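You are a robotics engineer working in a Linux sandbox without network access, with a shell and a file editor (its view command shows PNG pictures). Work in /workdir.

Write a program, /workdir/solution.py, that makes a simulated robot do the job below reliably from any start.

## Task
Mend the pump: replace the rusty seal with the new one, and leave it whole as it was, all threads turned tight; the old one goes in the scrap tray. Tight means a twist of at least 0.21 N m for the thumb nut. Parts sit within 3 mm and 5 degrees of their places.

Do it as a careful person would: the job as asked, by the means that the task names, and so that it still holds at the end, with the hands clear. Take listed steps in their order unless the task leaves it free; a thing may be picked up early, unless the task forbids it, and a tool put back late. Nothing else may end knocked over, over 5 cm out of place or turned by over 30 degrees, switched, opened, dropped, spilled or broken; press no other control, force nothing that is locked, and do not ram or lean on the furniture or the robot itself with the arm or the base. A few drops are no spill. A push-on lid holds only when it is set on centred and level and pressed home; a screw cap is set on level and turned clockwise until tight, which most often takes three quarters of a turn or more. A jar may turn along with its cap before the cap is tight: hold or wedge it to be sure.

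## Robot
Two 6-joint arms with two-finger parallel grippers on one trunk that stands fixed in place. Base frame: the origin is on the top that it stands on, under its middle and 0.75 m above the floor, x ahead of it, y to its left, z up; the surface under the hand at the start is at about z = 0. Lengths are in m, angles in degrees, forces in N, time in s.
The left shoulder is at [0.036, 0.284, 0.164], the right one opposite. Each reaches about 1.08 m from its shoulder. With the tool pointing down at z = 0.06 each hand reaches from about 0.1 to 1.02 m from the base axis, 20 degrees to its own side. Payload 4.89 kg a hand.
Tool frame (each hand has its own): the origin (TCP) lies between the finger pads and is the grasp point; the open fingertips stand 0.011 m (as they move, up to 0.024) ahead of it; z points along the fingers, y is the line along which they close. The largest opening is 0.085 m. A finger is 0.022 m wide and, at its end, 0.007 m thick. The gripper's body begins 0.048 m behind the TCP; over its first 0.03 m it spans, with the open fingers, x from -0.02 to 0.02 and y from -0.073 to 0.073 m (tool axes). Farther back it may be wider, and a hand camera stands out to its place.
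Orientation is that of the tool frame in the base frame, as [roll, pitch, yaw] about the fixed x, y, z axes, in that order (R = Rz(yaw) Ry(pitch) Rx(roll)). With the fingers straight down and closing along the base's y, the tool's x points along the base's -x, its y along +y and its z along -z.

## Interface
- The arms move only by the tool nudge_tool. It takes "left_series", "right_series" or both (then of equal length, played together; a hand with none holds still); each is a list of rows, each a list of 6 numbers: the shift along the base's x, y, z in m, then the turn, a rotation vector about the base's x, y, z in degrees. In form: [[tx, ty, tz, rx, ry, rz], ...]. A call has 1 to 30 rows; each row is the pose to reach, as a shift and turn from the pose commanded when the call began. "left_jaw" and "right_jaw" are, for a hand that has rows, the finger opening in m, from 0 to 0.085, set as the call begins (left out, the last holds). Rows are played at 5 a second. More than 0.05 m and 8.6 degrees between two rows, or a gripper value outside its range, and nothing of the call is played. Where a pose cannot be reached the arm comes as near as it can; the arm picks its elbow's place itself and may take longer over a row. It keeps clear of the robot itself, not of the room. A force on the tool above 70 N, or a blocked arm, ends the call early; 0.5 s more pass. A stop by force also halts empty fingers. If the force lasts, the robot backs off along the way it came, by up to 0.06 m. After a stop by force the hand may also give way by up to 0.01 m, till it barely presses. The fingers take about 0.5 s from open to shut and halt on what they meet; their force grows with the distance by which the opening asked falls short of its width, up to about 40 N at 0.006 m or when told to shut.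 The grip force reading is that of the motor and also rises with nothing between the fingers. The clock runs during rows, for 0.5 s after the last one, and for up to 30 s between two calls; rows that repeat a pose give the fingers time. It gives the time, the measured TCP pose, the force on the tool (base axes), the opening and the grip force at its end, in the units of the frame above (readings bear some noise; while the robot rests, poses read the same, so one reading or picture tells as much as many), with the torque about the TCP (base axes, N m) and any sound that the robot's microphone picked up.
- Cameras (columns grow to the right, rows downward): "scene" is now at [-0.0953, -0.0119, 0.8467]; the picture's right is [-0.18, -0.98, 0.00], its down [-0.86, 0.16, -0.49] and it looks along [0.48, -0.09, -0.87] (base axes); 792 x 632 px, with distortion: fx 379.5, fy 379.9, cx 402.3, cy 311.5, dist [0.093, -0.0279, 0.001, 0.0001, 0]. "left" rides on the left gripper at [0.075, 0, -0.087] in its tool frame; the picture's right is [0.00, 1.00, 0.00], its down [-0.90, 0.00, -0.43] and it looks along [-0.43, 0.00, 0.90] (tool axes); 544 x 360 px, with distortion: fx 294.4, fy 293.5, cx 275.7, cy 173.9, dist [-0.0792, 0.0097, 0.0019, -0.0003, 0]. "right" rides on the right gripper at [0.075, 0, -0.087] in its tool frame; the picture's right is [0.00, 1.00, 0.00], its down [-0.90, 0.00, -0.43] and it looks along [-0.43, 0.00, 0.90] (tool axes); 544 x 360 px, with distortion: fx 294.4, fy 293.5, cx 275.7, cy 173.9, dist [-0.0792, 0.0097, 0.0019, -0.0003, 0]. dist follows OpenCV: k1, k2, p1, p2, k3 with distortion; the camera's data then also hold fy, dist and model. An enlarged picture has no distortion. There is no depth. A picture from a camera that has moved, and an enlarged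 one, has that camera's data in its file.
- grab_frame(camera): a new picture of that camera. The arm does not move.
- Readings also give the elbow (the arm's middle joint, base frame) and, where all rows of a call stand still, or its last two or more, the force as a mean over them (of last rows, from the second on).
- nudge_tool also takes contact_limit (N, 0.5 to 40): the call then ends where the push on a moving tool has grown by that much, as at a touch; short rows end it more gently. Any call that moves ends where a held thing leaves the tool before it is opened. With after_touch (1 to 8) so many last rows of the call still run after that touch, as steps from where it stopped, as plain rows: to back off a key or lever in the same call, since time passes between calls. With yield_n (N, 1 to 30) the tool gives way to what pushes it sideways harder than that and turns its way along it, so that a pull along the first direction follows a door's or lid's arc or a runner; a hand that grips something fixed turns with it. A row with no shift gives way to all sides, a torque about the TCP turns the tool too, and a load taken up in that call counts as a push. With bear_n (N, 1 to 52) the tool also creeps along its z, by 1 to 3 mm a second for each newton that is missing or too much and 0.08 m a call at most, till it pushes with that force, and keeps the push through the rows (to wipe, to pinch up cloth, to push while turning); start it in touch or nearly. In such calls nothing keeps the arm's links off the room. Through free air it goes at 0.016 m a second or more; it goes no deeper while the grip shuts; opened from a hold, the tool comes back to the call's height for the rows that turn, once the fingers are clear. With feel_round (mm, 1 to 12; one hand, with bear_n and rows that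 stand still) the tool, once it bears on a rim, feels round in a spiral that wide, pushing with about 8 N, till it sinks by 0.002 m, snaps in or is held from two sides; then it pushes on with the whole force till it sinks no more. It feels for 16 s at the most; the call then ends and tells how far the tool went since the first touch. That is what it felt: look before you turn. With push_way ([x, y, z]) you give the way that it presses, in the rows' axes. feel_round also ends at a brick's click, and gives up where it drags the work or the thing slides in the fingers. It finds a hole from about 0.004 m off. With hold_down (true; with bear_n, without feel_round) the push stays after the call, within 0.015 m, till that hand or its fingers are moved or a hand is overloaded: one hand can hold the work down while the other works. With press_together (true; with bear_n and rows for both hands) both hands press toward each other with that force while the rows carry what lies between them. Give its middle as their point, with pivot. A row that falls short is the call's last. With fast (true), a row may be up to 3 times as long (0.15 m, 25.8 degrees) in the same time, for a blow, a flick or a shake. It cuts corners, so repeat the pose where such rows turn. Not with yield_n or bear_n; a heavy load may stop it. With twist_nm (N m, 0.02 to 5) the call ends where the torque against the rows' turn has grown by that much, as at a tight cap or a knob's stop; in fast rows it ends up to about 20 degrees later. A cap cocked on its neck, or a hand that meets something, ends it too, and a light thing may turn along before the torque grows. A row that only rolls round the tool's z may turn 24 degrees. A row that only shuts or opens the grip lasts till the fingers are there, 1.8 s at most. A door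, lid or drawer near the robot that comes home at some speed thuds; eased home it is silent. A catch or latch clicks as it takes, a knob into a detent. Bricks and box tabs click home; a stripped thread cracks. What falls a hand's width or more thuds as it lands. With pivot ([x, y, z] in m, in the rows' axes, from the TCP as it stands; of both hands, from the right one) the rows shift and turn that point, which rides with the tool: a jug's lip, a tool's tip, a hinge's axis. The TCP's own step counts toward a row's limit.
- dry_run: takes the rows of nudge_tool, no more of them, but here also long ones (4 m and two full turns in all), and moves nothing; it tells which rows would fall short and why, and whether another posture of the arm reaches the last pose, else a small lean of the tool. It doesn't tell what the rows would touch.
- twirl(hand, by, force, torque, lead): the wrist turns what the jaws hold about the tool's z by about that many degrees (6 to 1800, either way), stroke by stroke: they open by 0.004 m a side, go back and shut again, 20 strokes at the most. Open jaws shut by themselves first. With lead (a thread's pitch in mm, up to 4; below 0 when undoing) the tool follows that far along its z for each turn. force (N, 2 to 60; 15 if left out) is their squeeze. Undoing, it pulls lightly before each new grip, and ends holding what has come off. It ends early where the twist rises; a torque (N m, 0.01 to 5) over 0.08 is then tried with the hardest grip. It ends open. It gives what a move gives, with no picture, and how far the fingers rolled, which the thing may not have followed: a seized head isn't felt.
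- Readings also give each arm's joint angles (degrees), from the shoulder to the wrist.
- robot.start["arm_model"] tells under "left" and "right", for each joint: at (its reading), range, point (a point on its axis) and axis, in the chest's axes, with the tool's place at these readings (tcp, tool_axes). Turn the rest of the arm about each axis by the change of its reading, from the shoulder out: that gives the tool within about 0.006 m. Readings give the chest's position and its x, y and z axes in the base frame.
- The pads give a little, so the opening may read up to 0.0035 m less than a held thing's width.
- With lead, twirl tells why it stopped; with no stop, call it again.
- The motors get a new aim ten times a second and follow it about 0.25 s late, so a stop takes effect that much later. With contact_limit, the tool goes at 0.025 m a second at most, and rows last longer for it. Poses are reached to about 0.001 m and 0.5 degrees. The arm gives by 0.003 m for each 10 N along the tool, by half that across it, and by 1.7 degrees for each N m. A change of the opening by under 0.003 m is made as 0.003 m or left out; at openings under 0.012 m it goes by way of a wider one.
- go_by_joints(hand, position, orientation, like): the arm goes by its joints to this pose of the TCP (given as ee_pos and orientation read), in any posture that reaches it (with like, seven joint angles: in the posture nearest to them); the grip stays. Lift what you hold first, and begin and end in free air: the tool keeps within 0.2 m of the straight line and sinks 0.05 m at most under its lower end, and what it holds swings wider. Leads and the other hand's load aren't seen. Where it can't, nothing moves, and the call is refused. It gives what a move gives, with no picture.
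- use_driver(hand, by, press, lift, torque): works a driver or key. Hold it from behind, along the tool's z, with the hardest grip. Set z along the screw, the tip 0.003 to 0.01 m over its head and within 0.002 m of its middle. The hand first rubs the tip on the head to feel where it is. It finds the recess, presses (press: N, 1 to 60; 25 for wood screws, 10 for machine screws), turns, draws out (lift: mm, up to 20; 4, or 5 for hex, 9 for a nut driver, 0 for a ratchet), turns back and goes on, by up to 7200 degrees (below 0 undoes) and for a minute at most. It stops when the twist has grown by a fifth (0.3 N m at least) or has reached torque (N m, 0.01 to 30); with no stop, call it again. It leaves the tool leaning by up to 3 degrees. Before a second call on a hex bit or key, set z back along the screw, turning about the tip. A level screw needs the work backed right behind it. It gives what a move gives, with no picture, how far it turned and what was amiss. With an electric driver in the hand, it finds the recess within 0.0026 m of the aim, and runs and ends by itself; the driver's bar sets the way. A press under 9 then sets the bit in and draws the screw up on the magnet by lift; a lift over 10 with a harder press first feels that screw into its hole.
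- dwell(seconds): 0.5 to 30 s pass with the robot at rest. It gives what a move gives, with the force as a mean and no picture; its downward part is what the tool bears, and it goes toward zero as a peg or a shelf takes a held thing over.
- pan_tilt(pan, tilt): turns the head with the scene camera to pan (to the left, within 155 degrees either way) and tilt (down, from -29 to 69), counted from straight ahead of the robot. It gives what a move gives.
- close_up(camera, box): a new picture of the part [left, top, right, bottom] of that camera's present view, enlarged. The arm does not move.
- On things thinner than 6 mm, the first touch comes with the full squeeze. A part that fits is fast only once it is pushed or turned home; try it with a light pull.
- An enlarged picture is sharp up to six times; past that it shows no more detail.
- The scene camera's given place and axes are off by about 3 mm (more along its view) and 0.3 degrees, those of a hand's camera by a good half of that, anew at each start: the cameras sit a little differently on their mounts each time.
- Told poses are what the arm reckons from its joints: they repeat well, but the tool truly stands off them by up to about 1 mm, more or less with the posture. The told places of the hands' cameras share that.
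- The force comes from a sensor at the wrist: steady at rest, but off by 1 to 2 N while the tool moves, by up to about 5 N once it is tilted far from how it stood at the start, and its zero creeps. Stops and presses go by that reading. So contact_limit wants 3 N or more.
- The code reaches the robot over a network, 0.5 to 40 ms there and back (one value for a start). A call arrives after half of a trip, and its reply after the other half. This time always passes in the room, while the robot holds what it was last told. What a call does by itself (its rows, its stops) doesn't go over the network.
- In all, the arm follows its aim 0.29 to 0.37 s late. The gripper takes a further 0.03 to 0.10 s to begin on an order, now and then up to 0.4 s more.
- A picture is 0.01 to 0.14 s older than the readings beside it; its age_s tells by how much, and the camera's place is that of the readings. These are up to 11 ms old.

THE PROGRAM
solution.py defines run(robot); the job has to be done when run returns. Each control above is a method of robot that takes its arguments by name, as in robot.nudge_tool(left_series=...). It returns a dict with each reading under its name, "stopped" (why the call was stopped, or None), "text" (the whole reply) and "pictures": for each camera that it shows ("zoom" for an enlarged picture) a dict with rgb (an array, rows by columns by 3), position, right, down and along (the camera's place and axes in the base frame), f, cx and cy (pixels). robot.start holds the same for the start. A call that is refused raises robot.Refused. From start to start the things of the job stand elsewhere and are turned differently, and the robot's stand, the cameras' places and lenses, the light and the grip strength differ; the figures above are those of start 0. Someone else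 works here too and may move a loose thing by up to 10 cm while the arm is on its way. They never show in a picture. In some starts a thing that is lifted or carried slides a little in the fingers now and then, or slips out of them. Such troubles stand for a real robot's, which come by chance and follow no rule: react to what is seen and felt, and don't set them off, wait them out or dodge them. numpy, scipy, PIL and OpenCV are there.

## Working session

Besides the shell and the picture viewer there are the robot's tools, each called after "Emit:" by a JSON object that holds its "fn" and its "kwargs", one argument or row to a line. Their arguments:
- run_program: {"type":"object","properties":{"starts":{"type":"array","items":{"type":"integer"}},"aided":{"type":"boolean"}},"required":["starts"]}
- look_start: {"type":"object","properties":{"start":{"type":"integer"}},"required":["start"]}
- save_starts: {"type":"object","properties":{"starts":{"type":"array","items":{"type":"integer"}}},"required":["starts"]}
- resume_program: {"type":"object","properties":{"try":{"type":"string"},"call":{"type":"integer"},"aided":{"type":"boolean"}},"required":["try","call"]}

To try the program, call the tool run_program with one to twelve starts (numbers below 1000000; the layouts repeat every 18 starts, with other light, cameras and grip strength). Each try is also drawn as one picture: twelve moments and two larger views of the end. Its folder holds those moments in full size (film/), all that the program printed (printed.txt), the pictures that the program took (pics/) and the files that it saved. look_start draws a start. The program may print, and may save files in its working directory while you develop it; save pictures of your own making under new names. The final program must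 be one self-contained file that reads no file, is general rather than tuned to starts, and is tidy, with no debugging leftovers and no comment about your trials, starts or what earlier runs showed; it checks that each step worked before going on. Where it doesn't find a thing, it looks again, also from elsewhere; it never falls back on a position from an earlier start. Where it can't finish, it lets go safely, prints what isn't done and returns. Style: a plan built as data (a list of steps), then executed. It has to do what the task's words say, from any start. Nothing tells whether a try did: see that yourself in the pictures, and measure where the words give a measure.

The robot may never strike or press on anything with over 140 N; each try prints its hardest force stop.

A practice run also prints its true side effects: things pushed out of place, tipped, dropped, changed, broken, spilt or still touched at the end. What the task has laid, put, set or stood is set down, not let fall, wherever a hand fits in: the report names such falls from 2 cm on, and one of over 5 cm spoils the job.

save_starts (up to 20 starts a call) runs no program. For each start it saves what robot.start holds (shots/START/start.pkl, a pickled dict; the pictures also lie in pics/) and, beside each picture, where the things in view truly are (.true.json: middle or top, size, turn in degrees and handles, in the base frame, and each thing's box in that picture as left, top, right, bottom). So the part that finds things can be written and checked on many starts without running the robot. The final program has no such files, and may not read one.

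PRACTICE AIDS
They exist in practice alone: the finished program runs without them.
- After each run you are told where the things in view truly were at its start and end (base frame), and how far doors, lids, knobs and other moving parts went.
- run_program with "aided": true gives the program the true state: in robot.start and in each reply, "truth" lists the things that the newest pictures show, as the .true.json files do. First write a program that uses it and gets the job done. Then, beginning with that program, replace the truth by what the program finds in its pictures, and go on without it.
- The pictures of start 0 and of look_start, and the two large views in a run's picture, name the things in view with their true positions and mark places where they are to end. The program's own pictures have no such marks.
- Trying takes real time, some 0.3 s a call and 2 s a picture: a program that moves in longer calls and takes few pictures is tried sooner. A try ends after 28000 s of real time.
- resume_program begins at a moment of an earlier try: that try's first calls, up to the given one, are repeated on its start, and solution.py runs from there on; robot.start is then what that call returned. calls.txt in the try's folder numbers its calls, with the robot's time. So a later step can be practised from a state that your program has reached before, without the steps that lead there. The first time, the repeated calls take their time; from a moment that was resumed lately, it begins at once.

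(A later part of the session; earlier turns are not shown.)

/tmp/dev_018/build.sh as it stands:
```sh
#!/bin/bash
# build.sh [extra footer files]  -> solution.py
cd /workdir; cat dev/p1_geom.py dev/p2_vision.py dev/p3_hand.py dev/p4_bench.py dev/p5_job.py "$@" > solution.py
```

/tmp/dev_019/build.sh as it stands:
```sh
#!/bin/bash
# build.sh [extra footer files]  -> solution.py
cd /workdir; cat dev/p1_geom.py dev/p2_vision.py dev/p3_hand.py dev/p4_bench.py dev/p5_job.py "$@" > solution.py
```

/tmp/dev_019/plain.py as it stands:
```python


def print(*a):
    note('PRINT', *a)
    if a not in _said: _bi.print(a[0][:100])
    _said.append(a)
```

```bash
cd /workdir; sed -n 620,1150p solution.py
```

```text
        return {f"{self.side}_series": np.round(rows, 6).tolist()}

    def reaches(self, poses):
        """Whether the arm can go over to the first of these poses and on through the others."""
        poses = self.line(Pose(at_height(self.aim.p, max(self.aim.p[2], poses[0].p[2])), self.aim.R), poses[0], 0.1) + poses
        rows = [np.zeros(6)]
        for k in np.unique(np.linspace(0, len(poses) - 1, 30).round().astype(int)):
            row = self.row(poses[k])
            other_way = row - np.r_[0, 0, 0, 360 * unit(row[3:])]
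            rows.append(min(row, other_way, key=lambda row: np.linalg.norm(row - rows[-1])))
        try:
            return f"{self.side} hand would fall short" not in self.robot.dry_run(**self.series(rows[1:]))
        except self.robot.Refused:
            return False

    def play(self, rows, jaw=None, **options):
        """Play one call's rows; returns why it stopped early, or None."""
        if jaw is not None:
            options[f"{self.side}_jaw"] = float(jaw)
        self.read(self.robot.nudge_tool(**self.series(rows), **options))
        shift, rotation = rows[-1][:3], rows[-1][3:]
        if not self.stopped:
            self.aim = Pose(self.aim.p + shift, turn(rotation) @ self.aim.R)
        elif "on the row's line" in self.stopped:
            self.aim = self.aim.shifted(unit(shift) * ((self.pose.p - self.aim.p) @ unit(shift)))
        else:
            self.aim = self.pose
        return self.stopped

    def settle(self):
        """In free air the readings scatter about the aim, so they show where it really lies."""
        error = 0.3 * self.row(self.pose)
        self.aim = Pose(self.aim.p + error[:3], turn(error[3:]) @ self.aim.R)

    def line(self, start, goal, step=0.04):
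        """Poses along the way to the goal, with the wrist rolling the way that keeps it within its range."""
        shape, z0, z1 = self.shape, start.R[:, 2], goal.R[:, 2]
        roll0, roll1 = shape.roll(start), shape.roll(goal)
        count = int(np.ceil(max(np.linalg.norm(goal.p - start.p) / step, abs(roll1 - roll0) / 8.0, 1)))
        while True:
            poses = [shape.rolled(shape.between(start.p, goal.p, t), unit(z0 + t * (z1 - z0)), roll0 + t * (roll1 - roll0))
                     for t in np.arange(1, count + 1) / count]
            if all(np.linalg.norm(turn_between(a.R, b.R)) < 8.4 and np.linalg.norm(b.p - a.p) < 1.01 * step
                   for a, b in zip([start] + poses, poses)):
                return poses
            count += 1 + count // 8

    def move(self, goal, jaw=None, step=0.04, rest=1, **options):
        """Go straight to the goal, by that step a row, and rest there for so many rows."""
        poses = self.line(self.aim, goal, step) + [goal] * rest
        while poses:
            rows = [self.row(poses.pop(0))]
            while poses and len(rows) < 30 and np.linalg.norm(self.row(poses[0])[3:]) < 165:
                rows.append(self.row(poses.pop(0)))
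            if self.play(rows, jaw, **options):
                break
            jaw = None
        return self.stopped

    def spin(self, angle, jaw, lead=0.0, rate=23.0, **options):
        """Set the jaw, then roll about the tool's z while going along it by lead for each turn."""
        z, count = self.aim.R[:, 2], max(int(np.ceil(abs(angle) / rate)), 1)
        return self.play([np.r_[z * lead / 360, z] * angle * k / count for k in range(count + 1)], jaw, **options)

    def bear(self, force, **options):
        """Push along the tool with that force for a moment."""
        self.play([np.zeros(6)] * 2, bear_n=force, **options)
        self.aim = self.pose

    def set_jaw(self, jaw):
        return self.play([np.zeros(6)], jaw)


class Eye:
    """The camera on a hand."""

    def __init__(self, hand):
        self.hand, self.mount, self.cast = hand, Pose(np.zeros(3)), np.zeros(3)
        self.lens = View(hand.robot.start["pictures"][hand.side], self.mount, self.mount, 0.0)
        self.seat = hand.pose.inverse() * self.lens.camera

    def look(self, centre=None, radius=None):
        """A picture, enlarged about a ball if one is given."""
        robot, side = self.hand.robot, self.hand.side
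        if centre is None:
            picture = robot.grab_frame(camera=side)["pictures"][side]
        else:
            self.lens.camera = self.hand.pose * self.seat
            frame = np.array(self.lens.image.shape[1::-1])
            size = frame * np.clip(2 * radius / self.lens.pixel_size(centre) / frame[1], 0.3, 0.95)
            corner = np.clip(self.lens.project(centre) - size / 2, 0, frame - size)
            picture = robot.close_up(camera=side, box=np.r_[corner, corner + size].astype(int).tolist())["pictures"]["zoom"]
        view = View(picture, self.seat, self.mount, self.hand.gap)
        view.tints -= self.cast
        return view

    def balance(self, views):
        """Take the colour cast out of these views and all later ones, going by the bench's wood."""
        cast = np.r_[np.median([view.bench_tint()[:2] for view in views], 0) - WOOD, 0.0]
        cast = np.clip(self.cast + cast, -0.12, 0.12) - self.cast
        self.cast += cast
        for view in views:
            view.tints -= cast


# ---------------------------------------------------------------- the pump and its parts

STUDS = 0.062 * heading(np.array([0.0, 120.0, 240.0]))
STUD_TOP, PITCH, THREAD = 0.1785, 0.00125, 0.0075
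TRAY_FLOOR = 0.004
SEATED, RESTING, HELD, LOST = "seated", "resting", "held", "lost"


def at_studs(*ring):
    return [(*(1000 * stud[:2]), *ring) for stud in STUDS]


HOUSING = rings_mm((0, 0, 53.9, 43.4, 147, 154), (0, 0, 53.9, 36.9, 125, 147), (0, 0, 5, 0, 125, 164),
                   *at_studs(10, 0, 140, 154), *at_studs(4, 0, 154, 178.5))
RING_SHIFT = np.array([[1, 0, 0, 0, 0, 0], [0, 1, 0, 0, 0, 0], [0, 0, 0, 0, 1, 1]])
SPOUT = (0, -0.088, 0.12), (0.036, -0.04, 0.152)
MOTOR = rings_mm((0, 0, 53.9, 0, 110, 125), (0, 0, 64, 0, 0, 110))


@dataclass(eq=False)
class Part:
    """A loose part. Its frame has its origin in the middle of its foot, with z along its axis."""
    name: str
    shape: np.ndarray
    colours: tuple          # one for each ring
    seat: Pose              # its place in the pump
    handle: int             # the ring by which it is taken
    tips: float             # how near its foot the fingertips may come
    symmetry: float = 0.0   # the turn after which it looks the same; 0 if it is round
    threaded: bool = False
    state: str = SEATED
    pose: Pose = None

    @property
    def width(self):
        return 2 * self.shape[self.handle, 2]

    @property
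    def jaw(self):
        """The opening with which the fingers come to it and leave it."""
        return self.width + 0.014

    @property
    def radius(self):
        return float((np.hypot(self.shape[:, 0], self.shape[:, 1]) + self.shape[:, 2]).max())

    @property
    def small(self):
        return self.radius < 0.02

    @property
    def all_brass(self):
        return set(self.colours) == {"brass"}

    @property
    def height(self):
        return float(self.shape[:, 5].max())

    @property
    def middle(self):
        """The middle of its bulk, in its own frame."""
        return np.average(self.shape[:, 4:].mean(1), weights=self.shape[:, 2] ** 2) * UP

    @property
    def centre(self):
        return self.pose.apply(self.middle)

    def lowest(self, pose):
        return float(pose.apply(outline(self.shape, UP)[0])[:, 2].min())

    def fit(self, views, pose, slack, others=(), **options):
        """Fit its edges to the views. A part with lugs is also tried at the turn at which they show best."""
        fit = fit_edges(views, self.shape, pose, slack, others, **options)
        if not self.symmetry:
            return fit
        lugs, spins = self.shape[self.shape[:, :2].any(1)], np.arange(-self.symmetry / 2, self.symmetry / 2, 1.5)
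        turned = max((fit.pose * standing(np.zeros(3), spin) for spin in spins),
                     key=lambda pose: edge_scores(views, lugs, pose, np.zeros((1, 3)), 0.001, [(self.shape, pose), *others])[0])
        return max(fit, fit_edges(views, self.shape, turned, slack, others, **options), key=lambda fit: fit.share)

    def colour_centre(self, views, place, alike):
        """The point near that place at which the views agree best on its colours, apart from things alike."""
        points = place + ball(0.02 + 0.4 * self.radius, 0.001 + 0.03 * self.radius)
        points, votes = points[points[:, 2] > 0.004], 0.0
        for view in views:
            mask = view.apart_from(alike) * sum(view.mask(colour) for colour in set(self.colours) - {"dark"})
            votes += view.sample(cv2.GaussianBlur(mask, (0, 0), 0.6 * self.radius / view.pixel_size(place)), points[None])[0]
        return points[votes >= 0.9 * votes.max()].mean(0)

    def colour_share(self, views, pose, others):
        """How much of its surface, as the views show it at that pose, has the right colour."""
        out, right, shown = heading(np.arange(0.0, 360.0, 15.0)), 0.0, 1e-12
        for (x, y, radius, bore, low, high), colour in zip(self.shape, self.colours):
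            face, wide = 0.65 * radius + 0.35 * bore, radius - bore
            sides = (radius, (low + high) / 2, (high - low) * out), (face, low, -wide * UP), (face, high, wide * UP)
            for r, z, normal in sides:
                skin = pose.apply(r * out + (x, y, z))
                for view in views if colour != "dark" else []:
                    area = r * np.maximum((normal @ pose.R.T * unit(view.camera.p - skin)).sum(-1), 0)
                    area *= in_sight(view, skin, [(self.shape, pose), *others])
                    right, shown = right + area @ view.sample(view.mask(colour), skin[None])[0], shown + area.sum()
        return float(right / shown)


def make_parts():
    seal = rings_mm((0, 0, 12.65, 6, 0, 4), (0, 0, 12.9, 6, 4, 12))
    nut = rings_mm((0, 0, 9, 4.4, 0, 5), (0, 0, 13.65, 4.4, 5, 15.7))
    cover = rings_mm((0, 0, 53.8, 20, 0, 7), (0, 0, 24.9, 10.95, 7, 25.7), (0, 0, 15.9, 10.95, 25.7, 44),
                     *at_studs(9.95, 4.65, 0, 7))
    parts = [Part("rusty seal", seal, ("dark", "rust"), standing(0.125 * UP), 1, 0.0035),
             Part("new seal", seal, ("dark", "blue"), standing(0.125 * UP), 1, 0.0035, state=LOST),
             Part("impeller", rings_mm((0, 0, 34.75, 5.65, 0, 2.8), (0, 0, 11.8, 5.65, 2.8, 19.6)),
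                  ("brass", "brass"), standing(0.137 * UP), 1, 0.011),
             Part("shaft cap", rings_mm((0, 0, 9.6, 5, 0, 13.8), (0, 0, 5, 0, 10, 13.8)),
                  ("red", "red"), standing(0.157 * UP), 0, 0.003),
             Part("diffuser", rings_mm((0, 0, 40.9, 14, 0, 6.3), (0, 0, 18.8, 14, 6.3, 21.8)),
                  ("white", "white"), standing(0.147 * UP), 1, 0.01),
             Part("cover", cover, ("teal", "teal", "brass") + ("teal",) * 3, standing(0.154 * UP), 2, 0.0295, 120.0)]
    parts += [Part(f"nut {k + 1}", nut, ("brass", "brass"), standing(stud + 0.161 * UP), 1, 0.004, threaded=True)
              for k, stud in enumerate(STUDS)]
    return {part.name: part for part in parts}


# ---------------------------------------------------------------- what is known of the bench

BENCH_BOUNDS = (-0.2, 0.8, -0.7, 0.7)
HANDY = np.array([0.37, -0.1, 0.0])     # around here the right hand moves most freely


class Bench:
    """Where the things on the bench are, as the pictures have shown it."""

    def __init__(self):
        self.parts = make_parts()
        self.pump = self.tray = self.cells = self.room = None
        self.bounds, self.fixtures, self.backdrop = BENCH_BOUNDS, list(MAST), []

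    def known(self, but=None):
        """The parts that are known to rest somewhere."""
        return [part for part in self.parts.values() if part is not but and part.state in (SEATED, RESTING)]

    def bodies(self, but=None):
        """The pump and the parts that are known to rest somewhere, each as (shape, pose)."""
        if self.pump is None:
            return []
        return [(HOUSING, self.pump), (MOTOR, self.pump)] + [(part.shape, part.pose) for part in self.known(but)]

    def obstacles(self):
        solids = self.fixtures + self.backdrop + [solid_rings(*body) for body in self.bodies()]
        if self.pump is not None:
            solids += [solid_box(self.pump, (-0.072, -0.03, 0.04), (0, 0.03, 0.11)),
                       solid_box(self.pump, *SPOUT)]
        return solids + ([solid_tray(self.tray)] if self.tray is not None else [])

    def alike(self, part):
        """The hulls of the known things that could be taken for the part: much on the bench is of brass."""
        if "brass" not in part.colours:
            return []
        return [self.tray.apply(corners(*TRAY)), self.pump.apply(corners(*SPOUT))] + [
            other.pose.apply(outline(other.shape[np.array(other.colours) == "brass"], UP)[0])
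            for other in self.known(but=part) if "brass" in other.colours]

    def place_pump(self, pose):
        self.pump = pose
        for part in self.parts.values():
            if part.state == SEATED:
                part.pose = pose * part.seat

    def find_pump(self, views):
        """Find the pump by its top and its spout and, unless its cover is off, by its inlet and its nuts."""
        chart = Chart(views, BENCH_BOUNDS, 0.004)
        spout = (chart.layer("brass", 0.14), patch(0.005, 0.03, -0.085, -0.06))
        if self.parts["cover"].state in (SEATED, LOST):
            marks = [(chart.layer("teal", 0.161), annulus(0.028, 0.05), 0.3), (*spout, 0.2),
                     (chart.layer("brass", 0.198), annulus(0.011, 0.016), 0.25),
                     (chart.layer("brass", 0.177), STUDS[:, None] + grid(0.012, 0.003), 0.25)]
        else:
            teal = chart.layer("teal", 0.154)
            marks = [(teal, annulus(0.045, 0.053), 0.4), (teal, STUDS[:, None] + annulus(0.005, 0.01), 0.3), (*spout, 0.3)]
        pose, score = chart.best(marks, np.arange(0.0, 360.0, 4.0))
        if score > 0.5:
            self.place_pump(pose)
        return score > 0.5

    def fit_pump(self, views, slack, reaches, twists=(0.0,), others=(), mount_slack=(0, 0)):
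        """Bring the pump's place up to date by its housing, cover and nuts. None unless every view shows it there."""
        outer = [part for part in self.parts.values() if part.state == SEATED and (part.symmetry or part.threaded)]
        shape = np.vstack([HOUSING] + [part.shape + part.seat.p @ RING_SHIFT for part in outer])
        hiding = [body for body in self.bodies()[1:] if all(body[1] is not part.pose for part in outer)] + list(others)
        fit = max((fit_edges(views, shape, self.pump * standing(np.zeros(3), twist), (slack, slack, 0, 0, 0, 1000 * slack),
                             hiding, reaches=reaches, mount_slack=mount_slack) for twist in twists), key=lambda fit: fit.share)
        if fit.worst < 0.33:
            return None
        self.place_pump(fit.pose)
        return fit

    def find_tray(self, views, others=()):
        """Find the tray; where it is known already, only if the views show enough of its surroundings."""
        chart, self.tray, before = Chart(views, BENCH_BOUNDS, 0.004), None, self.tray
        brass = chart.layer("brass", 0.015, self.obstacles() + list(others))
        rim = patch(-0.08, 0.08, -0.07, 0.07)
        rim = rim[(np.abs(rim[..., :2]) > (0.068, 0.058)).any(-1)]
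        pose, score = chart.best([(brass, patch(-0.057, 0.057, -0.047, 0.047), 1), (brass, rim, -1)], np.arange(0.0, 180.0, 4.0))
        self.tray = pose if score > 0.55 else before
        return score > 0.55

    def chart_room(self, views):
        """Chart the bare bench, the wall behind it, and the leaflet and the labelled box that stand before the wall."""
        chart = Chart(views, BENCH_BOUNDS, 0.004)
        bare, white = chart.bare(), chart.layer("white", 0.0)
        self.cells = chart.cells
        self.room = chart.step * cv2.distanceTransform(np.pad(bare, 1).astype(np.uint8), cv2.DIST_L2, 5)[1:-1, 1:-1]
        inner = chart.cells[self.room > 0.03]
        self.bounds = tuple(np.c_[inner.min(0) - 0.022, inner.max(0) + 0.022][:2].ravel())
        wall = chart.cells[bare.sum(1) * chart.step > 0.25, 0, 0].max()
        self.backdrop = [lambda P: wall - P[..., 0]]
        bare, edge, beyond = bare.astype(np.float32), patch(0, 0.03, 0, 0.42), patch(0, 0.03, -0.05, 0)
        leaflet, score = chart.best([(white - bare, edge, 1), (bare, edge - (0.03, 0, 0), 1), (bare - white, beyond, 0.3),
                                     (bare, beyond + (0, 0.05, 0), -0.3)],
                                    np.arange(-60.0, 61.0, 3.0), chart.cells[..., 0] < wall - 0.12)
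        if score > 1.3:
            self.backdrop.append(solid_easel(leaflet))
        white = chart.layer("white", 0.045)
        label, score = chart.best([(white, patch(-0.006, 0.006, -0.06, 0.06), 1), (white, patch(0.03, 0.07, -0.08, 0.08), -1),
                                   (1 - bare, patch(-0.06, -0.025, -0.08, 0.08), -1)],
                                  np.arange(-30.0, 31.0, 3.0), np.abs(chart.cells[..., 0] - (wall - 0.14)) < 0.07)
        if score > 0.4:
            self.backdrop.append(solid_box(label, (-0.005, -0.1, 0), (0.105, 0.1, 0.072)))

    def rule_out(self, p):
        self.room = np.minimum(self.room, np.linalg.norm(self.cells - at_height(p, 0), axis=-1) - 0.04)

    def free_spots(self, part, count=16):
        """Places to set a part down, apart from each other, the handiest first."""
        cells = self.cells[::2, ::2][self.room[::2, ::2] > part.radius + 0.03]
        cells = cells[np.min([solid(cells + 0.005 * UP) for solid in self.obstacles()], 0) > part.radius + 0.04]
        spots = []
        for cell in cells[np.argsort(np.linalg.norm(cells - HANDY, axis=1))]:
            if len(spots) < count and all(gap_xy(cell, spot) > 0.04 for spot in spots):
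                spots.append(cell)
        return spots

    def outlines_in_tray(self, part, views):
        """A brass part shows on the brass tray by its edges alone. Yields (score, place) where they agree with the views."""
        x, y = np.array(TRAY[1][:2]) - part.radius
        taken = [other.centre for other in self.known(but=part)]
        places = np.array([p for p in self.tray.apply(patch(-x, x, -y, y, 0.002).reshape(-1, 3))
                           if all(gap_xy(p, centre) > 0.015 for centre in taken)])
        for R in (np.eye(3), turn([180.0, 0, 0]), *turn(90 * heading(np.arange(0.0, 360.0, 30.0)))):
            pose = Pose(self.tray.p - R @ part.middle, R)
            pose = pose.shifted((TRAY_FLOOR - part.lowest(pose)) * UP)
            scores = edge_scores(views, part.shape, pose, places - self.tray.p, 0.0015)
            if scores.max() > 0.42:
                yield scores.max() - 0.3, at_height(places[scores.argmax()], pose.apply(part.middle)[2])

    def sightings(self, part, views, tried=(), count=3):
        """Untried places, on the bench or in the pump, at which the views show a patch like the part; likeliest first."""
        x, y, _ = self.pump.p
        levels = [(self.bounds, 0.01)] + [((x - 0.08, x + 0.08, y - 0.08, y + 0.08), z) for z in (0.134, 0.15, 0.168, 0.186)]
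        found = list(self.outlines_in_tray(part, views)) if part.all_brass else []
        solids, alike = self.obstacles(), self.alike(part)
        for bounds, z in levels:
            chart = Chart(views, bounds, 0.003)
            layer = sum(chart.layer(colour, z, solids, alike) * (0.35 if colour == "dark" else 1) for colour in set(part.colours))
            scores, _ = chart.match([(layer, grid(0.9 * part.radius, 0.002), 1),
                                     (layer, annulus(part.radius + 0.009, part.radius + 0.02), -1.5)])
            peaks = (scores > 0.12) & (scores == cv2.dilate(scores, np.ones((15, 15))))
            found += [(score, cell + z * UP) for score, cell in zip(scores[peaks], chart.cells[peaks])]
        best, last = [], self.pump.p if part.pose is None else part.pose.p
        for _, place in sorted(found, key=lambda item: gap_xy(item[1], last) - item[0]):
            if len(best) < count and all(np.linalg.norm(place - other) > 0.025 for other in [*best, *tried]):
                best.append(place)
        return best

    def confirm(self, part, views, pose=None, slack=(0.002, 0.002, 0, 0, 0, 3.0)):
        """Whether the views show the part about at that pose, or else its last one; if so its pose is corrected."""
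        others = self.bodies(but=part)
        fit = part.fit(views, pose or part.pose, slack, others, reaches=(3, 2, 1.2, 0.7, 0.5, 0.4))
        if fit.share < 0.35 or part.colour_share(views, fit.pose, others) < max(0.9 - 1.2 * fit.share, 0.05):
            return False
        part.pose = fit.pose
        return True

    def poses_about(self, part, views, centre):
        """Poses in which the part may lie about that centre, each after a measure of how well it agrees with the views."""
        others, blur = self.bodies(but=part), 0.0006 + 0.1 * part.radius
        twins = [other.centre for other in self.known(but=part) if other.small and part.small]
        shifts, starts = ball(3.1 * blur, blur), []
        for R in attitudes(part.symmetry):
            R = R @ turn((part.pose.yaw if part.pose else 0.0) * UP)
            pose = Pose(centre - R @ part.middle, R)
            if part.lowest(pose) > -3 * blur:
                scores = edge_scores(views, part.shape, pose, shifts, blur, others)
                starts.append((scores.max(), pose.shifted(shifts[scores.argmax()])))
        fits = [fit_edges(views, part.shape, pose, (0.003,) * 3 + (10.0,) * 3, others, reaches=np.geomspace(1500 * blur, 0.5, 8))
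                for _, pose in sorted(starts, key=lambda start: -start[0])[:25]]
        return [(sum(fit.counts) * (fit.share + 0.5 * part.colour_share(views, fit.pose, others) - 0.8), fit.pose)
                for fit in fits if part.lowest(fit.pose) > -0.003
                and all(np.linalg.norm(fit.pose.apply(part.middle) - twin) > 0.008 for twin in twins)]

    def make_out(self, part, views, place):
        """Work out how the part lies, if it is near that place, from views on several sides of it."""
        centre = place if part.all_brass and self.in_tray(place) else part.colour_centre(views, place, self.alike(part))
        found = []
        for _ in range(2):
            found += self.poses_about(part, views, centre)
            if not found:
                return False
            _, pose = max(found, key=lambda item: item[0])
            centre = pose.apply(part.middle)
        floor, tilt_error, height_error = (TRAY_FLOOR, 15.0, 0.003) if self.in_tray(centre) else (0.0, 5.0, 0.002)
        if pose.tilt < tilt_error and abs(pose.p[2] - floor) < height_error:
            pose = Pose(at_height(centre, floor), swing(pose.R[:, 2], UP) @ pose.R)
        return self.confirm(part, views, pose)

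    def is_home(self, part):
        """Whether the part was last seen in its place in the pump."""
        error = (self.pump * part.seat).inverse() * part.pose
        twist = abs(wrap(error.yaw, part.symmetry)) if part.symmetry else 0.0
        return gap_xy(error.p, (0, 0)) < 0.0022 and abs(error.p[2]) < 0.0016 and max(error.tilt, twist) < 3.5

    def on_stud(self, nut):
        """Whether the nut is on one of the studs; if so, that stud becomes its own."""
        for other in self.parts.values():
            error = (self.pump * other.seat).inverse() * nut.pose
            if other.threaded and gap_xy(error.p, (0, 0)) < 0.003 and abs(error.p[2]) < 0.012 and error.tilt < 12:
                nut.seat, other.seat = other.seat, nut.seat
                return True
        return False

    def in_tray(self, p):
        return bool((np.abs(self.tray.inverse().apply(p)) < (0.055, 0.045, 0.025)).all())


# ---------------------------------------------------------------- the work

HOME_YAW = 180.0                        # the camera faces the robot unless there is a reason for another way
LEAN_RANGE = (-55.0, 35.0)              # how far the tool can lean at the bench, away from its camera and towards it
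LOOKOUTS = [(0.25, -0.03, 0.43), (0.2, 0.2, 0.43), (0.3, -0.25, 0.43), (0.42, 0.05, 0.43)]
TWISTS = (0.0, -4.0, 4.0, -8.0, 8.0)    # by so much the pump may be turned from where it is thought to stand
TIGHT = 0.3                             # N m: a nut is tight when it bears this twist from the start of a stroke
TRIES = 8                               # for each step


class Mechanic:
    """Does the steps of the job with the right hand. Each step can be begun again after a mishap."""

    def __init__(self, robot):
        self.left, self.hand = Hand(robot, "left"), Hand(robot, "right")
        self.eye, self.bench = Eye(self.hand), Bench()
        self.held, self.grip = None, None   # the part in the fingers, and its pose in the tool's frame
        self.by_rim = False                 # whether it is a large part that is not held by its handle
        self.misses = []                    # tool poses from which a part could not be taken

    # ---- getting about

    def check(self, stop_expected=False):
        """After a move: is the part still in the fingers, and did the move run to its end?"""
        if self.held and self.hand.gap < 0.003:
            part = self.let_go(LOST)
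            raise Trouble(f"the {part.name} slipped out of the fingers")
        if self.hand.stopped and not stop_expected:
            raise Trouble(f"the arm stopped ({self.hand.stopped})")

    def go(self, goal, **options):
        self.hand.move(goal, **options)
        self.check()
        self.hand.settle()

    def feel(self, goal, force, step=0.002):
        """Go slowly towards the goal until something pushes back with that force; says whether it did."""
        touched = self.hand.move(goal, step=step, rest=0, contact_limit=force)
        self.check(stop_expected=True)
        return bool(touched)

    def room(self, poses, gap, load=None):
        return self.hand.shape.clearance(poses, gap, self.bench.obstacles(), load)

    def route(self, goal, gap):
        """The bends of the lowest clear way to the goal: up, across and down."""
        hand, load = self.hand, None
        if self.held:
            load = np.r_[self.grip.apply(self.held.middle), np.hypot(self.held.radius, self.held.height / 2)][None]
        for need in (0.02, 0.008, 0.0):
            for detour in ([], [hand.shape.rolled(np.array(LOOKOUTS[0]), -UP, 0.0)]):
                for z in np.arange(max(hand.aim.p[2], goal.p[2]), 0.52, 0.025):
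                    bends = [Pose(at_height(pose.p, z), pose.R) for pose in (hand.aim, *detour, goal)]
                    way = bends[:1] + [pose for a, b in zip(bends, bends[1:]) for pose in hand.line(a, b, 0.02)]
                    room = self.room([pose.shifted(-0.01 * UP) for pose in way], gap, load)
                    leaves_tight_place = z > 0.4 and room.min() > max(room[0] - 0.001, -0.03)
                    if (room.min() > need or leaves_tight_place) and hand.reaches(way):
                        return bends + [goal]
        raise NoWay("there is no clear way for the arm")

    def travel(self, goal, jaw=None):
        for bend in self.route(goal, max(self.hand.gap, jaw or 0)):
            if np.abs(self.hand.row(bend) * (1000, 1000, 1000, 1, 1, 1)).max() > 0.5:
                self.go(bend, jaw=jaw if bend is goal else None)
        if jaw is not None and abs(self.hand.gap - jaw) > 0.002:
            self.hand.set_jaw(jaw)

    def choose(self, options, gap, away):
        """Of (cost, tool pose) options, the cheapest that the arm can come down to by way of away(pose).

        Little room on the way adds to the cost.
        """
        queue = [(cost, k, pose, None) for k, (cost, pose) in enumerate(options)
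                 if abs(self.hand.shape.roll(pose)) < ROLL_LIMIT - 5]
        heapq.heapify(queue)
        while queue:
            cost, k, pose, way = heapq.heappop(queue)
            if way is None:
                way = [away(pose).shifted(z * UP) for z in (0.2, 0.15, 0.1, 0.05, 0)] + self.hand.line(away(pose), pose, 0.02)
                room = self.room(way, gap).min()
                if room > 0.006:
                    heapq.heappush(queue, (cost + 400 * max(0.02 - room, 0), k, pose, way))
            elif self.hand.reaches(way):
                return pose
        raise NoWay("the hand cannot get there")

    # ---- looking

    def look_from(self, poses, centre=None, radius=None):
        """Pictures from those of the poses that the arm can get to."""
        views = []
        for pose in poses:
```

```bash
cd /workdir; sed -n 1150,1440p solution.py
```

```text
        for pose in poses:
            if self.room([pose], WIDE)[0] > 0.01 and self.hand.reaches([pose]):
                with contextlib.suppress(NoWay):
                    self.travel(pose, jaw=None if self.held else WIDE)
                    views.append(self.eye.look(centre, radius))
        return views

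    def poses_around(self, p, yaws=(20, 110, 200, 290)):
        """Upright poses at p with the camera facing those ways, in the order that suits the wrist."""
        shape, p = self.hand.shape, np.array(p, float)
        rolls = sorted(np.clip(shape.roll(Pose(p, tool_down(yaw))), -ROLL_LIMIT, ROLL_LIMIT) for yaw in yaws)
        if self.hand.roll > (rolls[0] + rolls[-1]) / 2:
            rolls.reverse()
        return [shape.rolled(p, -UP, roll) for roll in rolls]

    def look_at_pump(self, height, yaws):
        p = self.bench.pump.p
        return self.look_from(self.poses_around(p + height * UP, yaws), p + 0.16 * UP, 0.075)

    def look_for_pump(self):
        """The pump does not show where it stood: look for it from higher up."""
        bench, before = self.bench, self.bench.pump
        views = self.look_from(self.poses_around(at_height(before.p, LOOKOUTS[0][2])))
        if bench.find_pump(views):
            bench.fit_pump(views, 0.004, (8, 6, 4, 3, 2))
            if bench.fit_pump(self.look_at_pump(0.25, (60, 180, 300)), 0.003, (5, 4, 2, 1.2, 0.7, 0.5, 0.4), TWISTS):
                return
        bench.place_pump(before)

    def check_pump(self, part=None, height=0.225):
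        """Look into the pump from two sides to bring its place up to date, and to see that a part just fitted sits right."""
        bench, facing = self.bench, HOME_YAW
        if part:
            part.state, part.pose = SEATED, bench.pump * part.seat
            facing = azimuth(part.pose.p - bench.pump.p) if part.seat.p[:2].any() else facing
        views = self.look_at_pump(height, (facing - 65, facing + 65))
        found = bench.fit_pump(views, 0.002, (4, 2, 1.2, 0.7, 0.5, 0.4), TWISTS)
        slack = (0.001, 0.001, 0.002, 2.0, 2.0, 1.0)
        if part and not (found and bench.confirm(part, views, slack=slack) and bench.is_home(part)):
            part.state = LOST
            raise Trouble(f"the {part.name} does not sit in its place")
        if not found:
            self.look_for_pump()
        bench.place_pump(bench.pump)

    def take_stock(self):
        """After a mishap the pump may have shifted."""
        if self.bench.pump and not self.held:
            self.check_pump(height=0.26)

    def examine(self, part, place):
        """Look at that place from three sides to see whether the part is there and how it lies."""
        views, solids = [], self.bench.obstacles()
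        for side in (180.0, 300.0, 60.0):
            options = [(abs(aside) / 5 + abs(lean - 20) / 4 + 80 * back, Pose(place, tool_down(side + aside, lean)).backed(back))
                       for aside in (0, -25, 25, -50, 50) for lean in (20, 0, -15) for back in (0.11, 0.17, 0.24, 0.31)]
            options = [(cost + 30 * blocked(place[None] + 0.005 * UP, (pose * self.eye.seat).p, solids, 0.0)[0], pose)
                       for cost, pose in options]
            with contextlib.suppress(NoWay):
                pose = self.choose(options, WIDE, lambda pose: pose.shifted(0.01 * UP))
                views += self.look_from([pose], place, part.radius + 0.03)
        return len(views) > 1 and self.bench.make_out(part, views, place)

    def search(self, part):
        """Find a part: first around the place where it was last seen, then in the tray, then all over the bench."""
        tried = []
        for station in [at_height(pose.p, 0.3) for pose in (part.pose, self.bench.tray) if pose] + LOOKOUTS:
            for place in self.bench.sightings(part, self.look_from(self.poses_around(station)), tried):
                if self.examine(part, place):
                    part.state = RESTING
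                    return
                tried.append(place)
        raise Trouble(f"the {part.name} was not found")

    def sits(self, part):
        """Whether the part is in its place in the pump; a lost one is looked for first."""
        if part.state == LOST:
            self.search(part)
            if self.bench.is_home(part):
                part.state = SEATED
        return part.state == SEATED

    def check_grip(self):
        """Look at the part in the fingers and note how it sits; returns the view, and whether that is known exactly."""
        part, tool = self.held, self.hand.pose
        view = self.eye.look((tool * self.grip).apply(part.middle + 0.01 * UP), max(part.radius, 0.05) + 0.015)
        pose, axes = view.tool * self.grip, view.tool.R
        steady = part.fit([view], pose, (0.0003, 0.0002, 0.0002, 0.2, 0.4, 0.4), axes=axes, reaches=(1.2, 0.7, 0.5, 0.4))
        shifts = grid(0.009, 0.001, axes[:, 0], axes[:, 2])
        best = shifts[np.argmax(edge_scores([view], part.shape, pose, shifts, 0.001))]
        free = part.fit([view], pose.shifted(best), (0.002, 0.0003, 0.002, 0.3, 2.0, 1.0), axes=axes)
        # One view tells a shift across the line of sight far better than one along it, above all for a small part.
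        before, now = pose.apply(part.middle), free.pose.apply(part.middle)
        across = np.linalg.norm(np.cross(now - before, unit(before - view.camera.p)))
        slid = free.share > steady.share + (0.05 if across > 0.001 else 0.22)
        self.grip = view.tool.inverse() * (free if slid else steady).pose
        return view, max(free.share, steady.share) > 0.45 and not (slid and part.small)

    # ---- taking and leaving

    def pinches(self, part):
        """Kinds of pinch, the best first, each as (span, opening, lines); a line is (point, across, ahead, depth).

        Held by its handle a part can be set down upright. In a tight place, or upside down, its faces or its rim must do.
        """
        axis, (radius, _, low, high), handle = part.pose.R[:, 2], part.shape[0, 2:], part.shape[part.handle, 4:].mean()
        outwards = azimuth(part.centre - self.bench.pump.p) if 0.01 < gap_xy(part.centre, self.bench.pump.p) < 0.05 else HOME_YAW
        level = unit(np.cross(UP if 10 < part.pose.tilt < 170 else heading(outwards), axis))
        around = [turn(clock * axis) @ level for clock in np.arange(0.0, 360.0, 15.0)]
        middle, plate, depth = part.pose.apply(part.height / 2 * UP), part.pose.apply((low + high) / 2 * UP), handle - part.tips
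        yield part.width, part.jaw, [(part.pose.apply(handle * UP), across, -axis, depth) for across in around]
        if part.small:
            yield part.height, part.jaw, [(middle, across, np.cross(level, axis), depth) for across in (axis, -axis)]
        elif 2 * radius < WIDE:
            yield 2 * radius, WIDE, [(plate, across, -axis, 0.007) for across in around]
        else:
            yield high - low, WIDE, [(plate + (radius - 0.008) * out, across, -out, 0.007)
                                     for out in around for across in (axis, -axis)]

    def grasps(self, part, span, lines):
        """Ways to take the part along those lines, as (cost, tool pose); ways like one that has failed cost more."""
        floor = part.lowest(part.pose) + 0.002
        for (point, y, ahead, most), pitch in itertools.product(lines, np.arange(-170.0, 181.0, 10.0)):
            z = turn(pitch * y) @ ahead
            x = np.cross(y, z)
            if z[2] > (-0.55 if part.small else -0.3) or abs(y[2]) > (0.65 if part.small else 0.8):
                continue
            tilt_left = abs(pitch + np.clip(-pitch, *LEAN_RANGE))
            misses = sum(gap_xy(point, miss.p) < 0.035 and x @ miss.R[:, 0] > 0.75 for miss in self.misses)
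            cost = tilt_left + 0.4 * abs(pitch) + 0.01 * abs(wrap(azimuth(x) - HOME_YAW)) + 50 * misses
            for aside in (0.0, -0.007, 0.007):
                depth = min(most, (point[2] - floor + aside * x[2] - 0.011 * abs(x[2])) / -z[2])
                if depth > -0.002:
                    tips = Pose(point + aside * x + depth * z, np.stack([x, y, z], 1))
                    yield cost + 10000 * abs(aside), tips.backed(tip_reach(span))

    def best_grasp(self, part):
        """The tool's pose and opening for taking the part, and the part's span between the fingers."""
        for span, opening, lines in self.pinches(part):
            options = list(self.grasps(part, span, lines))
            for jaw in (opening, min(span + 0.005, WIDE)):
                with contextlib.suppress(NoWay):
                    return self.choose(options, jaw, lambda pose: pose.backed(0.1)), jaw, span
        self.drag_out(part)
        raise Trouble(f"the fingers could not get about the {part.name}")

    def drag_out(self, part, length=0.04):
        """Press the shut fingers on a part and draw it to where there is more room; a large one on its head is toppled."""
        part.state = LOST
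        solids = self.bench.obstacles()
        heights = part.pose.apply(outline(part.shape, UP)[0])[:, 2]
        top, waist = at_height(part.centre, heights.max()), at_height(part.centre, heights.min() + 0.02)
        topple = part.pose.tilt > 170 and not part.small
        off_centre, depth = (0.8 * part.shape[0, 2], part.height - 0.006) if topple else (0.005, top[2] - part.centre[2])

        def room(way, *distances):
            return np.min([solid(waist + np.outer(distances, way)) for solid in solids])

        ways = [way for way in heading(np.arange(0.0, 360.0, 20.0)) if room(way, 0.005, 0.015, 0.03) > room(way, 0.0) - 0.002]
        for way in sorted(ways, key=lambda way: -room(way, length) - room(way, length / 4)):
            end = top + (length + off_centre) * way
            options = [(abs(lean) + 0.01 * abs(yaw), Pose(end, tool_down(HOME_YAW + yaw, lean)).backed(tip_reach(0.0)))
                       for yaw in np.arange(-180.0, 180.0, 20.0) for lean in (0, -15, 15, -30, 30, -45)]
            with contextlib.suppress(NoWay):
                start = self.choose(options, 0.0, lambda pose: pose.shifted(-length * way)).shifted(-length * way)
                self.travel(start.shifted(0.02 * UP), jaw=0.0)
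                if self.feel(start.shifted(-depth * UP), 4):
                    self.feel(self.hand.aim.shifted(-0.0015 * UP), 8)
                    self.feel(self.hand.aim.shifted(length * way), 12, step=0.004)
                self.go(self.hand.aim.shifted(0.06 * UP), step=0.015)
                return

    def close_in(self, part, grasp, jaw):
        """Bring the open fingers about the part, looking on the way whether it is still there."""
        hold = part.pose.inverse() * grasp
        self.travel(grasp.backed(0.1), jaw=jaw)
        for back in (0.1, 0.04, 0.0):
            blocked_way = back < 0.1 and self.feel((part.pose * hold).backed(back), 6, step=0.004)
            if blocked_way or not self.bench.confirm(part, [self.eye.look(part.centre, part.radius + 0.015)]):
                self.back_off(part, grasp, "is not where it was")
        if np.linalg.norm((part.pose * hold).p - self.hand.aim.p) > 0.001:
            self.go(part.pose * hold)

    def grasp(self, part):
        """Shut the fingers on the part and note how it sits in them."""
        pose, jaw, span = self.best_grasp(part)
        self.close_in(part, pose, jaw)
        self.hand.set_jaw(0.0)
        view = self.eye.look(part.centre, part.radius + 0.015)
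        if not self.bench.confirm(part, [view]) or abs(self.hand.gap + 0.001 - span) > 0.004:
            self.hand.set_jaw(jaw)
            self.back_off(part, self.hand.aim, "did not come between the fingers")
        self.hold(part, view.tool.inverse() * part.pose, by_rim=span != part.width and not part.small)

    def hold(self, part, grip, by_rim=False):
        self.held, self.grip, self.by_rim, part.state = part, grip, by_rim, HELD

    @property
    def opening(self):
        """The opening that sets the held part free."""
        return WIDE if self.by_rim else self.held.jaw

    def back_off(self, part, grasp, reason):
        part.state = LOST
        self.misses.append(grasp)
        self.go(grasp.backed(0.1))
        raise Trouble(f"the {part.name} {reason}")

    def let_go(self, state):
        part, self.held = self.held, None
        part.pose, part.state = self.hand.pose * self.grip, state
        return part

    def release(self, state):
        """Open the fingers and raise the hand; from a rim they are first drawn back."""
        jaw, part = self.opening, self.let_go(state)
        self.hand.set_jaw(jaw)
        if self.by_rim:
            self.feel(self.hand.aim.backed(0.02), 5, step=0.005)
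        self.go(self.hand.aim.shifted(0.06 * UP), step=0.015)
        return part

    def lift(self):
        """Lift the held part; in the pump it is drawn straight up, off the shaft or the studs."""
        aim = self.hand.aim
        if self.feel(aim.shifted(0.05 * UP) if aim.p[2] > HOUSING[:, 4].min() else aim.backed(0.05), 15, step=0.005):
            raise Trouble(f"the {self.release(LOST).name} is stuck")

    def take(self, part):
        """Get the part into the fingers and off its support."""
        if self.held is not part:
            if part.state == LOST:
                self.search(part)
            self.grasp(part)
            self.lift()

    def take_square(self, part):
        """Take the part from straight above; one that lies or is badly placed is first stood on a free spot."""
        for _ in range(6):
            self.take(part)
            if self.grip.tilt > 175 and not self.by_rim:
                return
            self.set_down(self.bench.free_spots(part))
        raise Trouble(f"the {part.name} could not be stood upright")

    def stances(self):
        """Tool poses that hold the part down on the origin, each after the tilt that it is left with."""
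        part, axis, balls = self.held, self.grip.R[:, 2], gripper_balls(self.opening)
        hinge = np.array([1.0, 0, 0] if self.by_rim and abs(axis[1]) > 0.7 else [0, 1.0, 0])
        upright = np.degrees(np.arctan2(np.cross(UP, axis) @ hinge, -axis[2]))
        for lean in np.arange(-70.0, 70.0, 10.0) + upright % 10:
            tool = Pose(np.zeros(3), tool_down(HOME_YAW) @ turn(lean * hinge))
            pose, undersides = tool * self.grip, tool.apply(balls[:, :3])[:, 2] - balls[:, 3]
            lowest = min(part.lowest(pose), undersides.min() - 0.0015)
            if undersides[balls[:, 3] > 0.015].min() > lowest + 0.012:
                yield pose.tilt + 0.2 * abs(lean), tool.shifted(-at_height(pose.apply(part.middle), lowest))

    def set_down(self, spots):
        """Set the held part down on the first of the spots that suits, as nearly upright as the hand can."""
        part, hand = self.held, self.hand
        options = [(0.5 * tilt + 0.5 * k + 0.02 * abs(yaw), standing(spot, yaw) * tool)
                   for tilt, tool in sorted(self.stances(), key=lambda stance: stance[0])[:7]
                   for k, spot in enumerate(spots) for yaw in np.arange(-180.0, 180.0, 20.0)]
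        goal = self.choose(options, self.opening, lambda pose: pose.shifted(0.05 * UP))
        self.travel(goal.shifted(0.05 * UP))
        before = self.grip
        self.check_grip()
        goal = goal.shifted(max((goal * before).p[2] - (goal * self.grip).p[2], 0) * UP)
        if self.feel(goal.shifted(0.01 * UP), 5, step=0.005):
            self.go(goal.shifted(0.06 * UP))
            self.bench.rule_out(hand.pose.p)
            raise Trouble(f"something is in the way of the {part.name}")
        self.feel(goal.shifted(-0.012 * UP), 4)
        self.release(RESTING)
        upright = part.pose.tilt < 30
        part.pose = Pose(at_height(part.centre, spots[0][2]), swing(part.pose.R[:, 2], UP) @ part.pose.R)
        if not (upright and self.bench.confirm(part, [self.eye.look(part.centre, part.radius + 0.015)])
                or self.examine(part, part.centre)):
            part.state = LOST

    def sinks(self, height, **search):
        """Bear on the held part for as long as it gives way; says whether the tool has come down to that height."""
        hand, before = self.hand, np.inf
        while height < hand.pose.p[2] < before - 0.001:
            before = hand.pose.p[2]
            hand.bear(8, **search)
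            self.check(stop_expected=True)
            search = {}
        return hand.pose.p[2] <= height

    def insert(self, part, rise=0.0, slack=0.002):
```

```bash
cd /workdir; sed -n 1440,1701p solution.py
```

```text
    def insert(self, part, rise=0.0, slack=0.002):
        """Lower the held part into its place, till it rests within the slack of that much above it."""
        hand, bench = self.hand, self.bench

        def tool_at(spin):
            return (bench.pump * part.seat * standing(rise * UP, spin)) * self.grip.inverse()

        spins = np.arange(-180.0, 180.0, 15.0) if not part.symmetry else np.array([0.0, -1, 1]) * part.symmetry
        clear = (STUD_TOP + 0.006 - part.seat.p[2] - rise) * UP
        hover = clear + 0.022 * UP
        options = [(0.02 * abs(spin), tool_at(spin)) for spin in spins]
        chosen = self.choose(options, part.jaw, lambda pose: pose.shifted(hover))
        spin = next(spin for spin, (_, pose) in zip(spins, options) if pose is chosen)
        self.travel(tool_at(spin).shifted(hover))
        for _ in range(3):
            view, exact = self.check_grip()
            if not exact:
                break
            bench.fit_pump([view], 0.0003, (1.2, 0.7, 0.5, 0.4), others=[(part.shape, view.tool * self.grip)])
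            goal = tool_at(spin)
            self.go(goal.shifted(clear), step=0.012)
            self.feel(goal.shifted(-0.008 * UP), 8)
            if self.sinks(goal.p[2] + slack) or self.sinks(goal.p[2] + slack, feel_round=3):
                return
            self.go(hand.aim.shifted((goal.p + hover - hand.aim.p)[2] * UP), step=0.01)
        self.set_down(bench.free_spots(part))
        raise Trouble(f"the {part.name} did not go into its place")

    def over_stud(self, nut, roll):
        """The tool's pose for turning a nut where it now sits on its stud."""
        stud = (self.bench.pump * nut.seat).p
        return self.hand.shape.rolled(at_height(stud, nut.pose.p[2] + nut.tips + tip_reach(nut.width)), -UP, roll)

    def stroke(self, nut, angle, **options):
        """Grip the nut and turn it clockwise by that angle, following its thread; returns how far it went."""
        roll, lead = self.hand.roll, PITCH if angle < 0 or nut.pose.p[2] > nut.seat.p[2] else 0.0
        self.hand.spin(angle, 0.0, lead, **options)
        nut.pose = nut.pose.shifted(-lead * (self.hand.roll - roll) / 360 * UP)
        return self.hand.roll - roll

    # ---- the steps of the plan

    def clear_view(self):
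        """Swing the idle left arm aside."""
        self.left.move(self.left.shape.rolled(np.array([0.2, 0.9, 0.45]), -UP, 60.0))
        self.bench.fixtures += self.left.shape.solids(self.left.pose, self.left.gap)

    def survey(self):
        """Find the pump, the tray and the new seal, and true the camera's seat against the pump."""
        bench, views = self.bench, []
        self.eye.mount = Pose(np.zeros(3))
        for lookout in LOOKOUTS:
            views += self.look_from(self.poses_around(lookout))
            if views:
                self.eye.balance(views)
                if bench.find_pump(views) and bench.find_tray(views):
                    break
        else:
            raise Trouble("the pump or the scrap tray was not found")
        bench.chart_room(views)
        bench.fit_pump(views, 0.004, (8, 6, 4, 3, 2))
        close = self.look_at_pump(0.3, (0, 120, 240)) + self.look_at_pump(0.225, (60, 180, 300))
        for reaches in ((5, 4, 3, 2, 1.2), (2, 1.2, 0.7, 0.5, 0.4)):
            fit = bench.fit_pump(close + views, 0.003, reaches, mount_slack=(0.002, 0.2))
            if not fit:
                raise Trouble("the pump could not be made out")
            self.eye.mount = self.eye.mount * fit.mount
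            bench.fit_pump(close, 0.002, (4, 2, 1.2, 0.7, 0.5, 0.4), TWISTS)
        seal = bench.parts["new seal"]
        if any(bench.confirm(seal, views, standing(at_height(place, 0.0))) for place in bench.sightings(seal, views)):
            seal.state = RESTING
        else:
            self.search(seal)

    def unscrew(self, nut):
        hand = self.hand
        if nut.state == LOST:
            self.search(nut)
        if self.held is not nut and self.bench.on_stud(nut):
            self.close_in(nut, self.over_stud(nut, ROLL_LIMIT), nut.jaw)
            nut.state, top = RESTING, nut.seat.p[2] + THREAD
            for _ in range(12):
                self.stroke(nut, -ROLL_LIMIT - hand.roll)
                if nut.pose.p[2] > top - 0.0008 and self.comes_off():
                    break
                hand.set_jaw(nut.width + 0.009)
                hand.spin(ROLL_LIMIT - hand.roll, None)
            else:
                raise Trouble(f"{nut.name} does not come off")
            self.hold(nut, hand.aim.inverse() * standing(hand.aim.p - (nut.tips + tip_reach(nut.width)) * UP))
            self.lift()
        self.lay_aside(nut)

    def comes_off(self, pull=0.0024):
        """Pull lightly at what is in the fingers; if it stays fast the hand goes back."""
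        hand = self.hand
        hand.play([np.zeros(6)] * 2)
        start, height = hand.aim, hand.pose.p[2]
        hand.move(start.shifted(pull * UP), rest=2)
        if hand.pose.p[2] > height + 0.0006:
            return True
        hand.move(start, rest=0)
        return False

    def lay_aside(self, part):
        self.take(part)
        self.set_down(self.bench.free_spots(part))
        self.check_pump()

    def pull_off(self, cap):
        hand = self.hand
        if self.sits(cap):
            self.grasp(cap)
            start, force = hand.aim, hand.force[2]
            for pull in np.arange(0.003, 0.0161, 0.001):
                hand.move(start.shifted(pull * UP), rest=2)
                self.check()
                if force - hand.force[2] < 4 or hand.pose.p[2] > start.p[2] + 0.003:
                    break
            if force - hand.force[2] >= 4:
                self.go(start, step=0.002)
                self.release(SEATED)
                raise Trouble("the shaft cap does not come off")
            self.lift()
        self.lay_aside(cap)

    def look_for_tray(self):
        """Bring the tray's place up to date; returns the views that show it."""
        for station in (at_height(self.bench.tray.p, 0.3), *LOOKOUTS):
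            views = self.look_from(self.poses_around(station, (HOME_YAW - 90, HOME_YAW, HOME_YAW + 90)))
            if self.bench.find_tray(views):
                return views
        raise Trouble("the scrap tray was not found")

    def in_scrap(self, seal):
        views = self.look_for_tray()
        if seal.state == LOST or seal.state == RESTING and not self.bench.confirm(seal, views):
            seal.state = LOST
            self.search(seal)
        return seal.state == RESTING and self.bench.in_tray(seal.centre)

    def scrap(self, seal):
        if self.in_scrap(seal):
            return
        self.take(seal)
        spots = np.array(sorted(grid(0.023, 0.015), key=np.linalg.norm)) + TRAY_FLOOR * UP
        self.set_down(list(self.bench.tray.apply(spots)))
        if not self.in_scrap(seal):
            raise Trouble("the rusty seal is not in the tray")
        self.check_pump()

    def fit(self, part):
        if self.sits(part):
            return
        self.take_square(part)
        self.insert(part)
        self.release(LOST)
        self.check_pump(part)

    def press_on(self, cap):
        """Slip the cap on the shaft, press it home with the shut fingers and try it with a light pull."""
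        if not self.sits(cap):
            self.take_square(cap)
            self.insert(cap, slack=0.0035)
            self.release(LOST)
        top = self.best_grasp(cap)[0].backed(cap.height - cap.tips)
        self.travel(top.backed(0.015), jaw=0.0)
        self.feel(top.backed(-0.025), 40)
        self.go(top.backed(0.03))
        self.check_pump(cap)
        self.grasp(cap)
        loose = self.comes_off(0.002)
        self.release(SEATED)
        if loose:
            raise Trouble("the shaft cap does not hold")

    def screw_on(self, nut):
        hand = self.hand
        if nut.state == LOST:
            self.search(nut)
        if self.held is nut or not self.bench.on_stud(nut):
            self.take_square(nut)
            self.insert(nut, rise=THREAD, slack=0.003)
            self.release(RESTING)
            nut.pose = self.bench.pump * nut.seat.shifted(THREAD * UP)
        self.close_in(nut, self.over_stud(nut, -ROLL_LIMIT), nut.jaw)
        nut.state = RESTING
        for _ in range(14):
            if nut.pose.p[2] > nut.seat.p[2] + 0.0016:
                turned = self.stroke(nut, ROLL_LIMIT - hand.roll, twist_nm=TIGHT)
            else:
                turned = self.stroke(nut, min(ROLL_LIMIT - hand.roll, 280), rate=10.0, twist_nm=TIGHT)
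            tight = "torque" in (hand.stopped or "") and turned < 45
            hand.set_jaw(nut.width + 0.009)
            if tight:
                break
            hand.spin(-ROLL_LIMIT - hand.roll, None)
        self.go(hand.aim.backed(0.05), step=0.015)
        if tight and nut.pose.p[2] > nut.seat.p[2] + 0.002:
            self.unscrew(nut)
            raise Trouble(f"{nut.name} bound on its thread and was taken off again")
        self.check_pump(nut)
        if not tight:
            nut.state = RESTING
            raise Trouble(f"{nut.name} does not get tight")

    def withdraw(self):
        self.travel(self.hand.shape.rolled(np.array([0.35, -0.2, 0.43]), -UP, 0.0), jaw=WIDE)

    def lower(self):
        """Set the held part down on whatever is under the hand."""
        self.feel(Pose(at_height(self.hand.aim.p, 0.0), self.hand.aim.R), 4, step=0.005)
        self.release(LOST)

    def give_up(self):
        """Set down what is held and get the hand clear."""
        for action in (lambda: self.held and self.set_down(self.bench.free_spots(self.held)),
                       lambda: self.held and self.lower(),
                       lambda: self.held or self.withdraw()):
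            with contextlib.suppress(Trouble, self.hand.robot.Refused):
                action()


def make_plan(mechanic):
    """The job as a list of steps, each as (what it does, action, parts it handles)."""
    part = mechanic.bench.parts
    nuts = [part[f"nut {k}"] for k in (1, 2, 3)]
    return [("swing the left arm aside", mechanic.clear_view, []),
            ("find the pump and the scrap tray", mechanic.survey, []),
            *[(f"unscrew {nut.name}", mechanic.unscrew, [nut]) for nut in nuts],
            ("take off the cover", mechanic.lay_aside, [part["cover"]]),
            ("take out the diffuser", mechanic.lay_aside, [part["diffuser"]]),
            ("pull off the shaft cap", mechanic.pull_off, [part["shaft cap"]]),
            ("take out the impeller", mechanic.lay_aside, [part["impeller"]]),
            ("put the rusty seal in the scrap tray", mechanic.scrap, [part["rusty seal"]]),
            ("fit the new seal", mechanic.fit, [part["new seal"]]),
            ("fit the impeller", mechanic.fit, [part["impeller"]]),
            ("press on the shaft cap", mechanic.press_on, [part["shaft cap"]]),
            ("fit the diffuser", mechanic.fit, [part["diffuser"]]),
            ("fit the cover", mechanic.fit, [part["cover"]]),
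            *[(f"screw {nut.name} tight", mechanic.screw_on, [nut]) for nut in nuts],
            ("see that the rusty seal still lies in the tray", mechanic.scrap, [part["rusty seal"]]),
            ("draw the hand clear", mechanic.withdraw, [])]


def run(robot):
    mechanic = Mechanic(robot)
    plan = make_plan(mechanic)
    for number, (task, action, parts) in enumerate(plan):
        for attempt in range(TRIES):
            try:
                if attempt:
                    mechanic.take_stock()
                action(*parts)
                break
            except (Trouble, robot.Refused) as trouble:
                print(f"{task}: {trouble}")
        else:
            mechanic.give_up()
            print("Not done: " + "; ".join(step[0] for step in plan[number:]) + ".")
            return
    print("The pump is mended.")
```

```bash
cd /workdir; bash dev/build.sh && cmp solution.py /tmp/solution_019.py && echo "dev sources match the tidy file"; bash dev/build.sh dev/harness.py dev/trace.py dev/plain.py; python -m py_compile solution.py && wc -l solution.py
```

```text
dev sources match the tidy file
1804 solution.py
```

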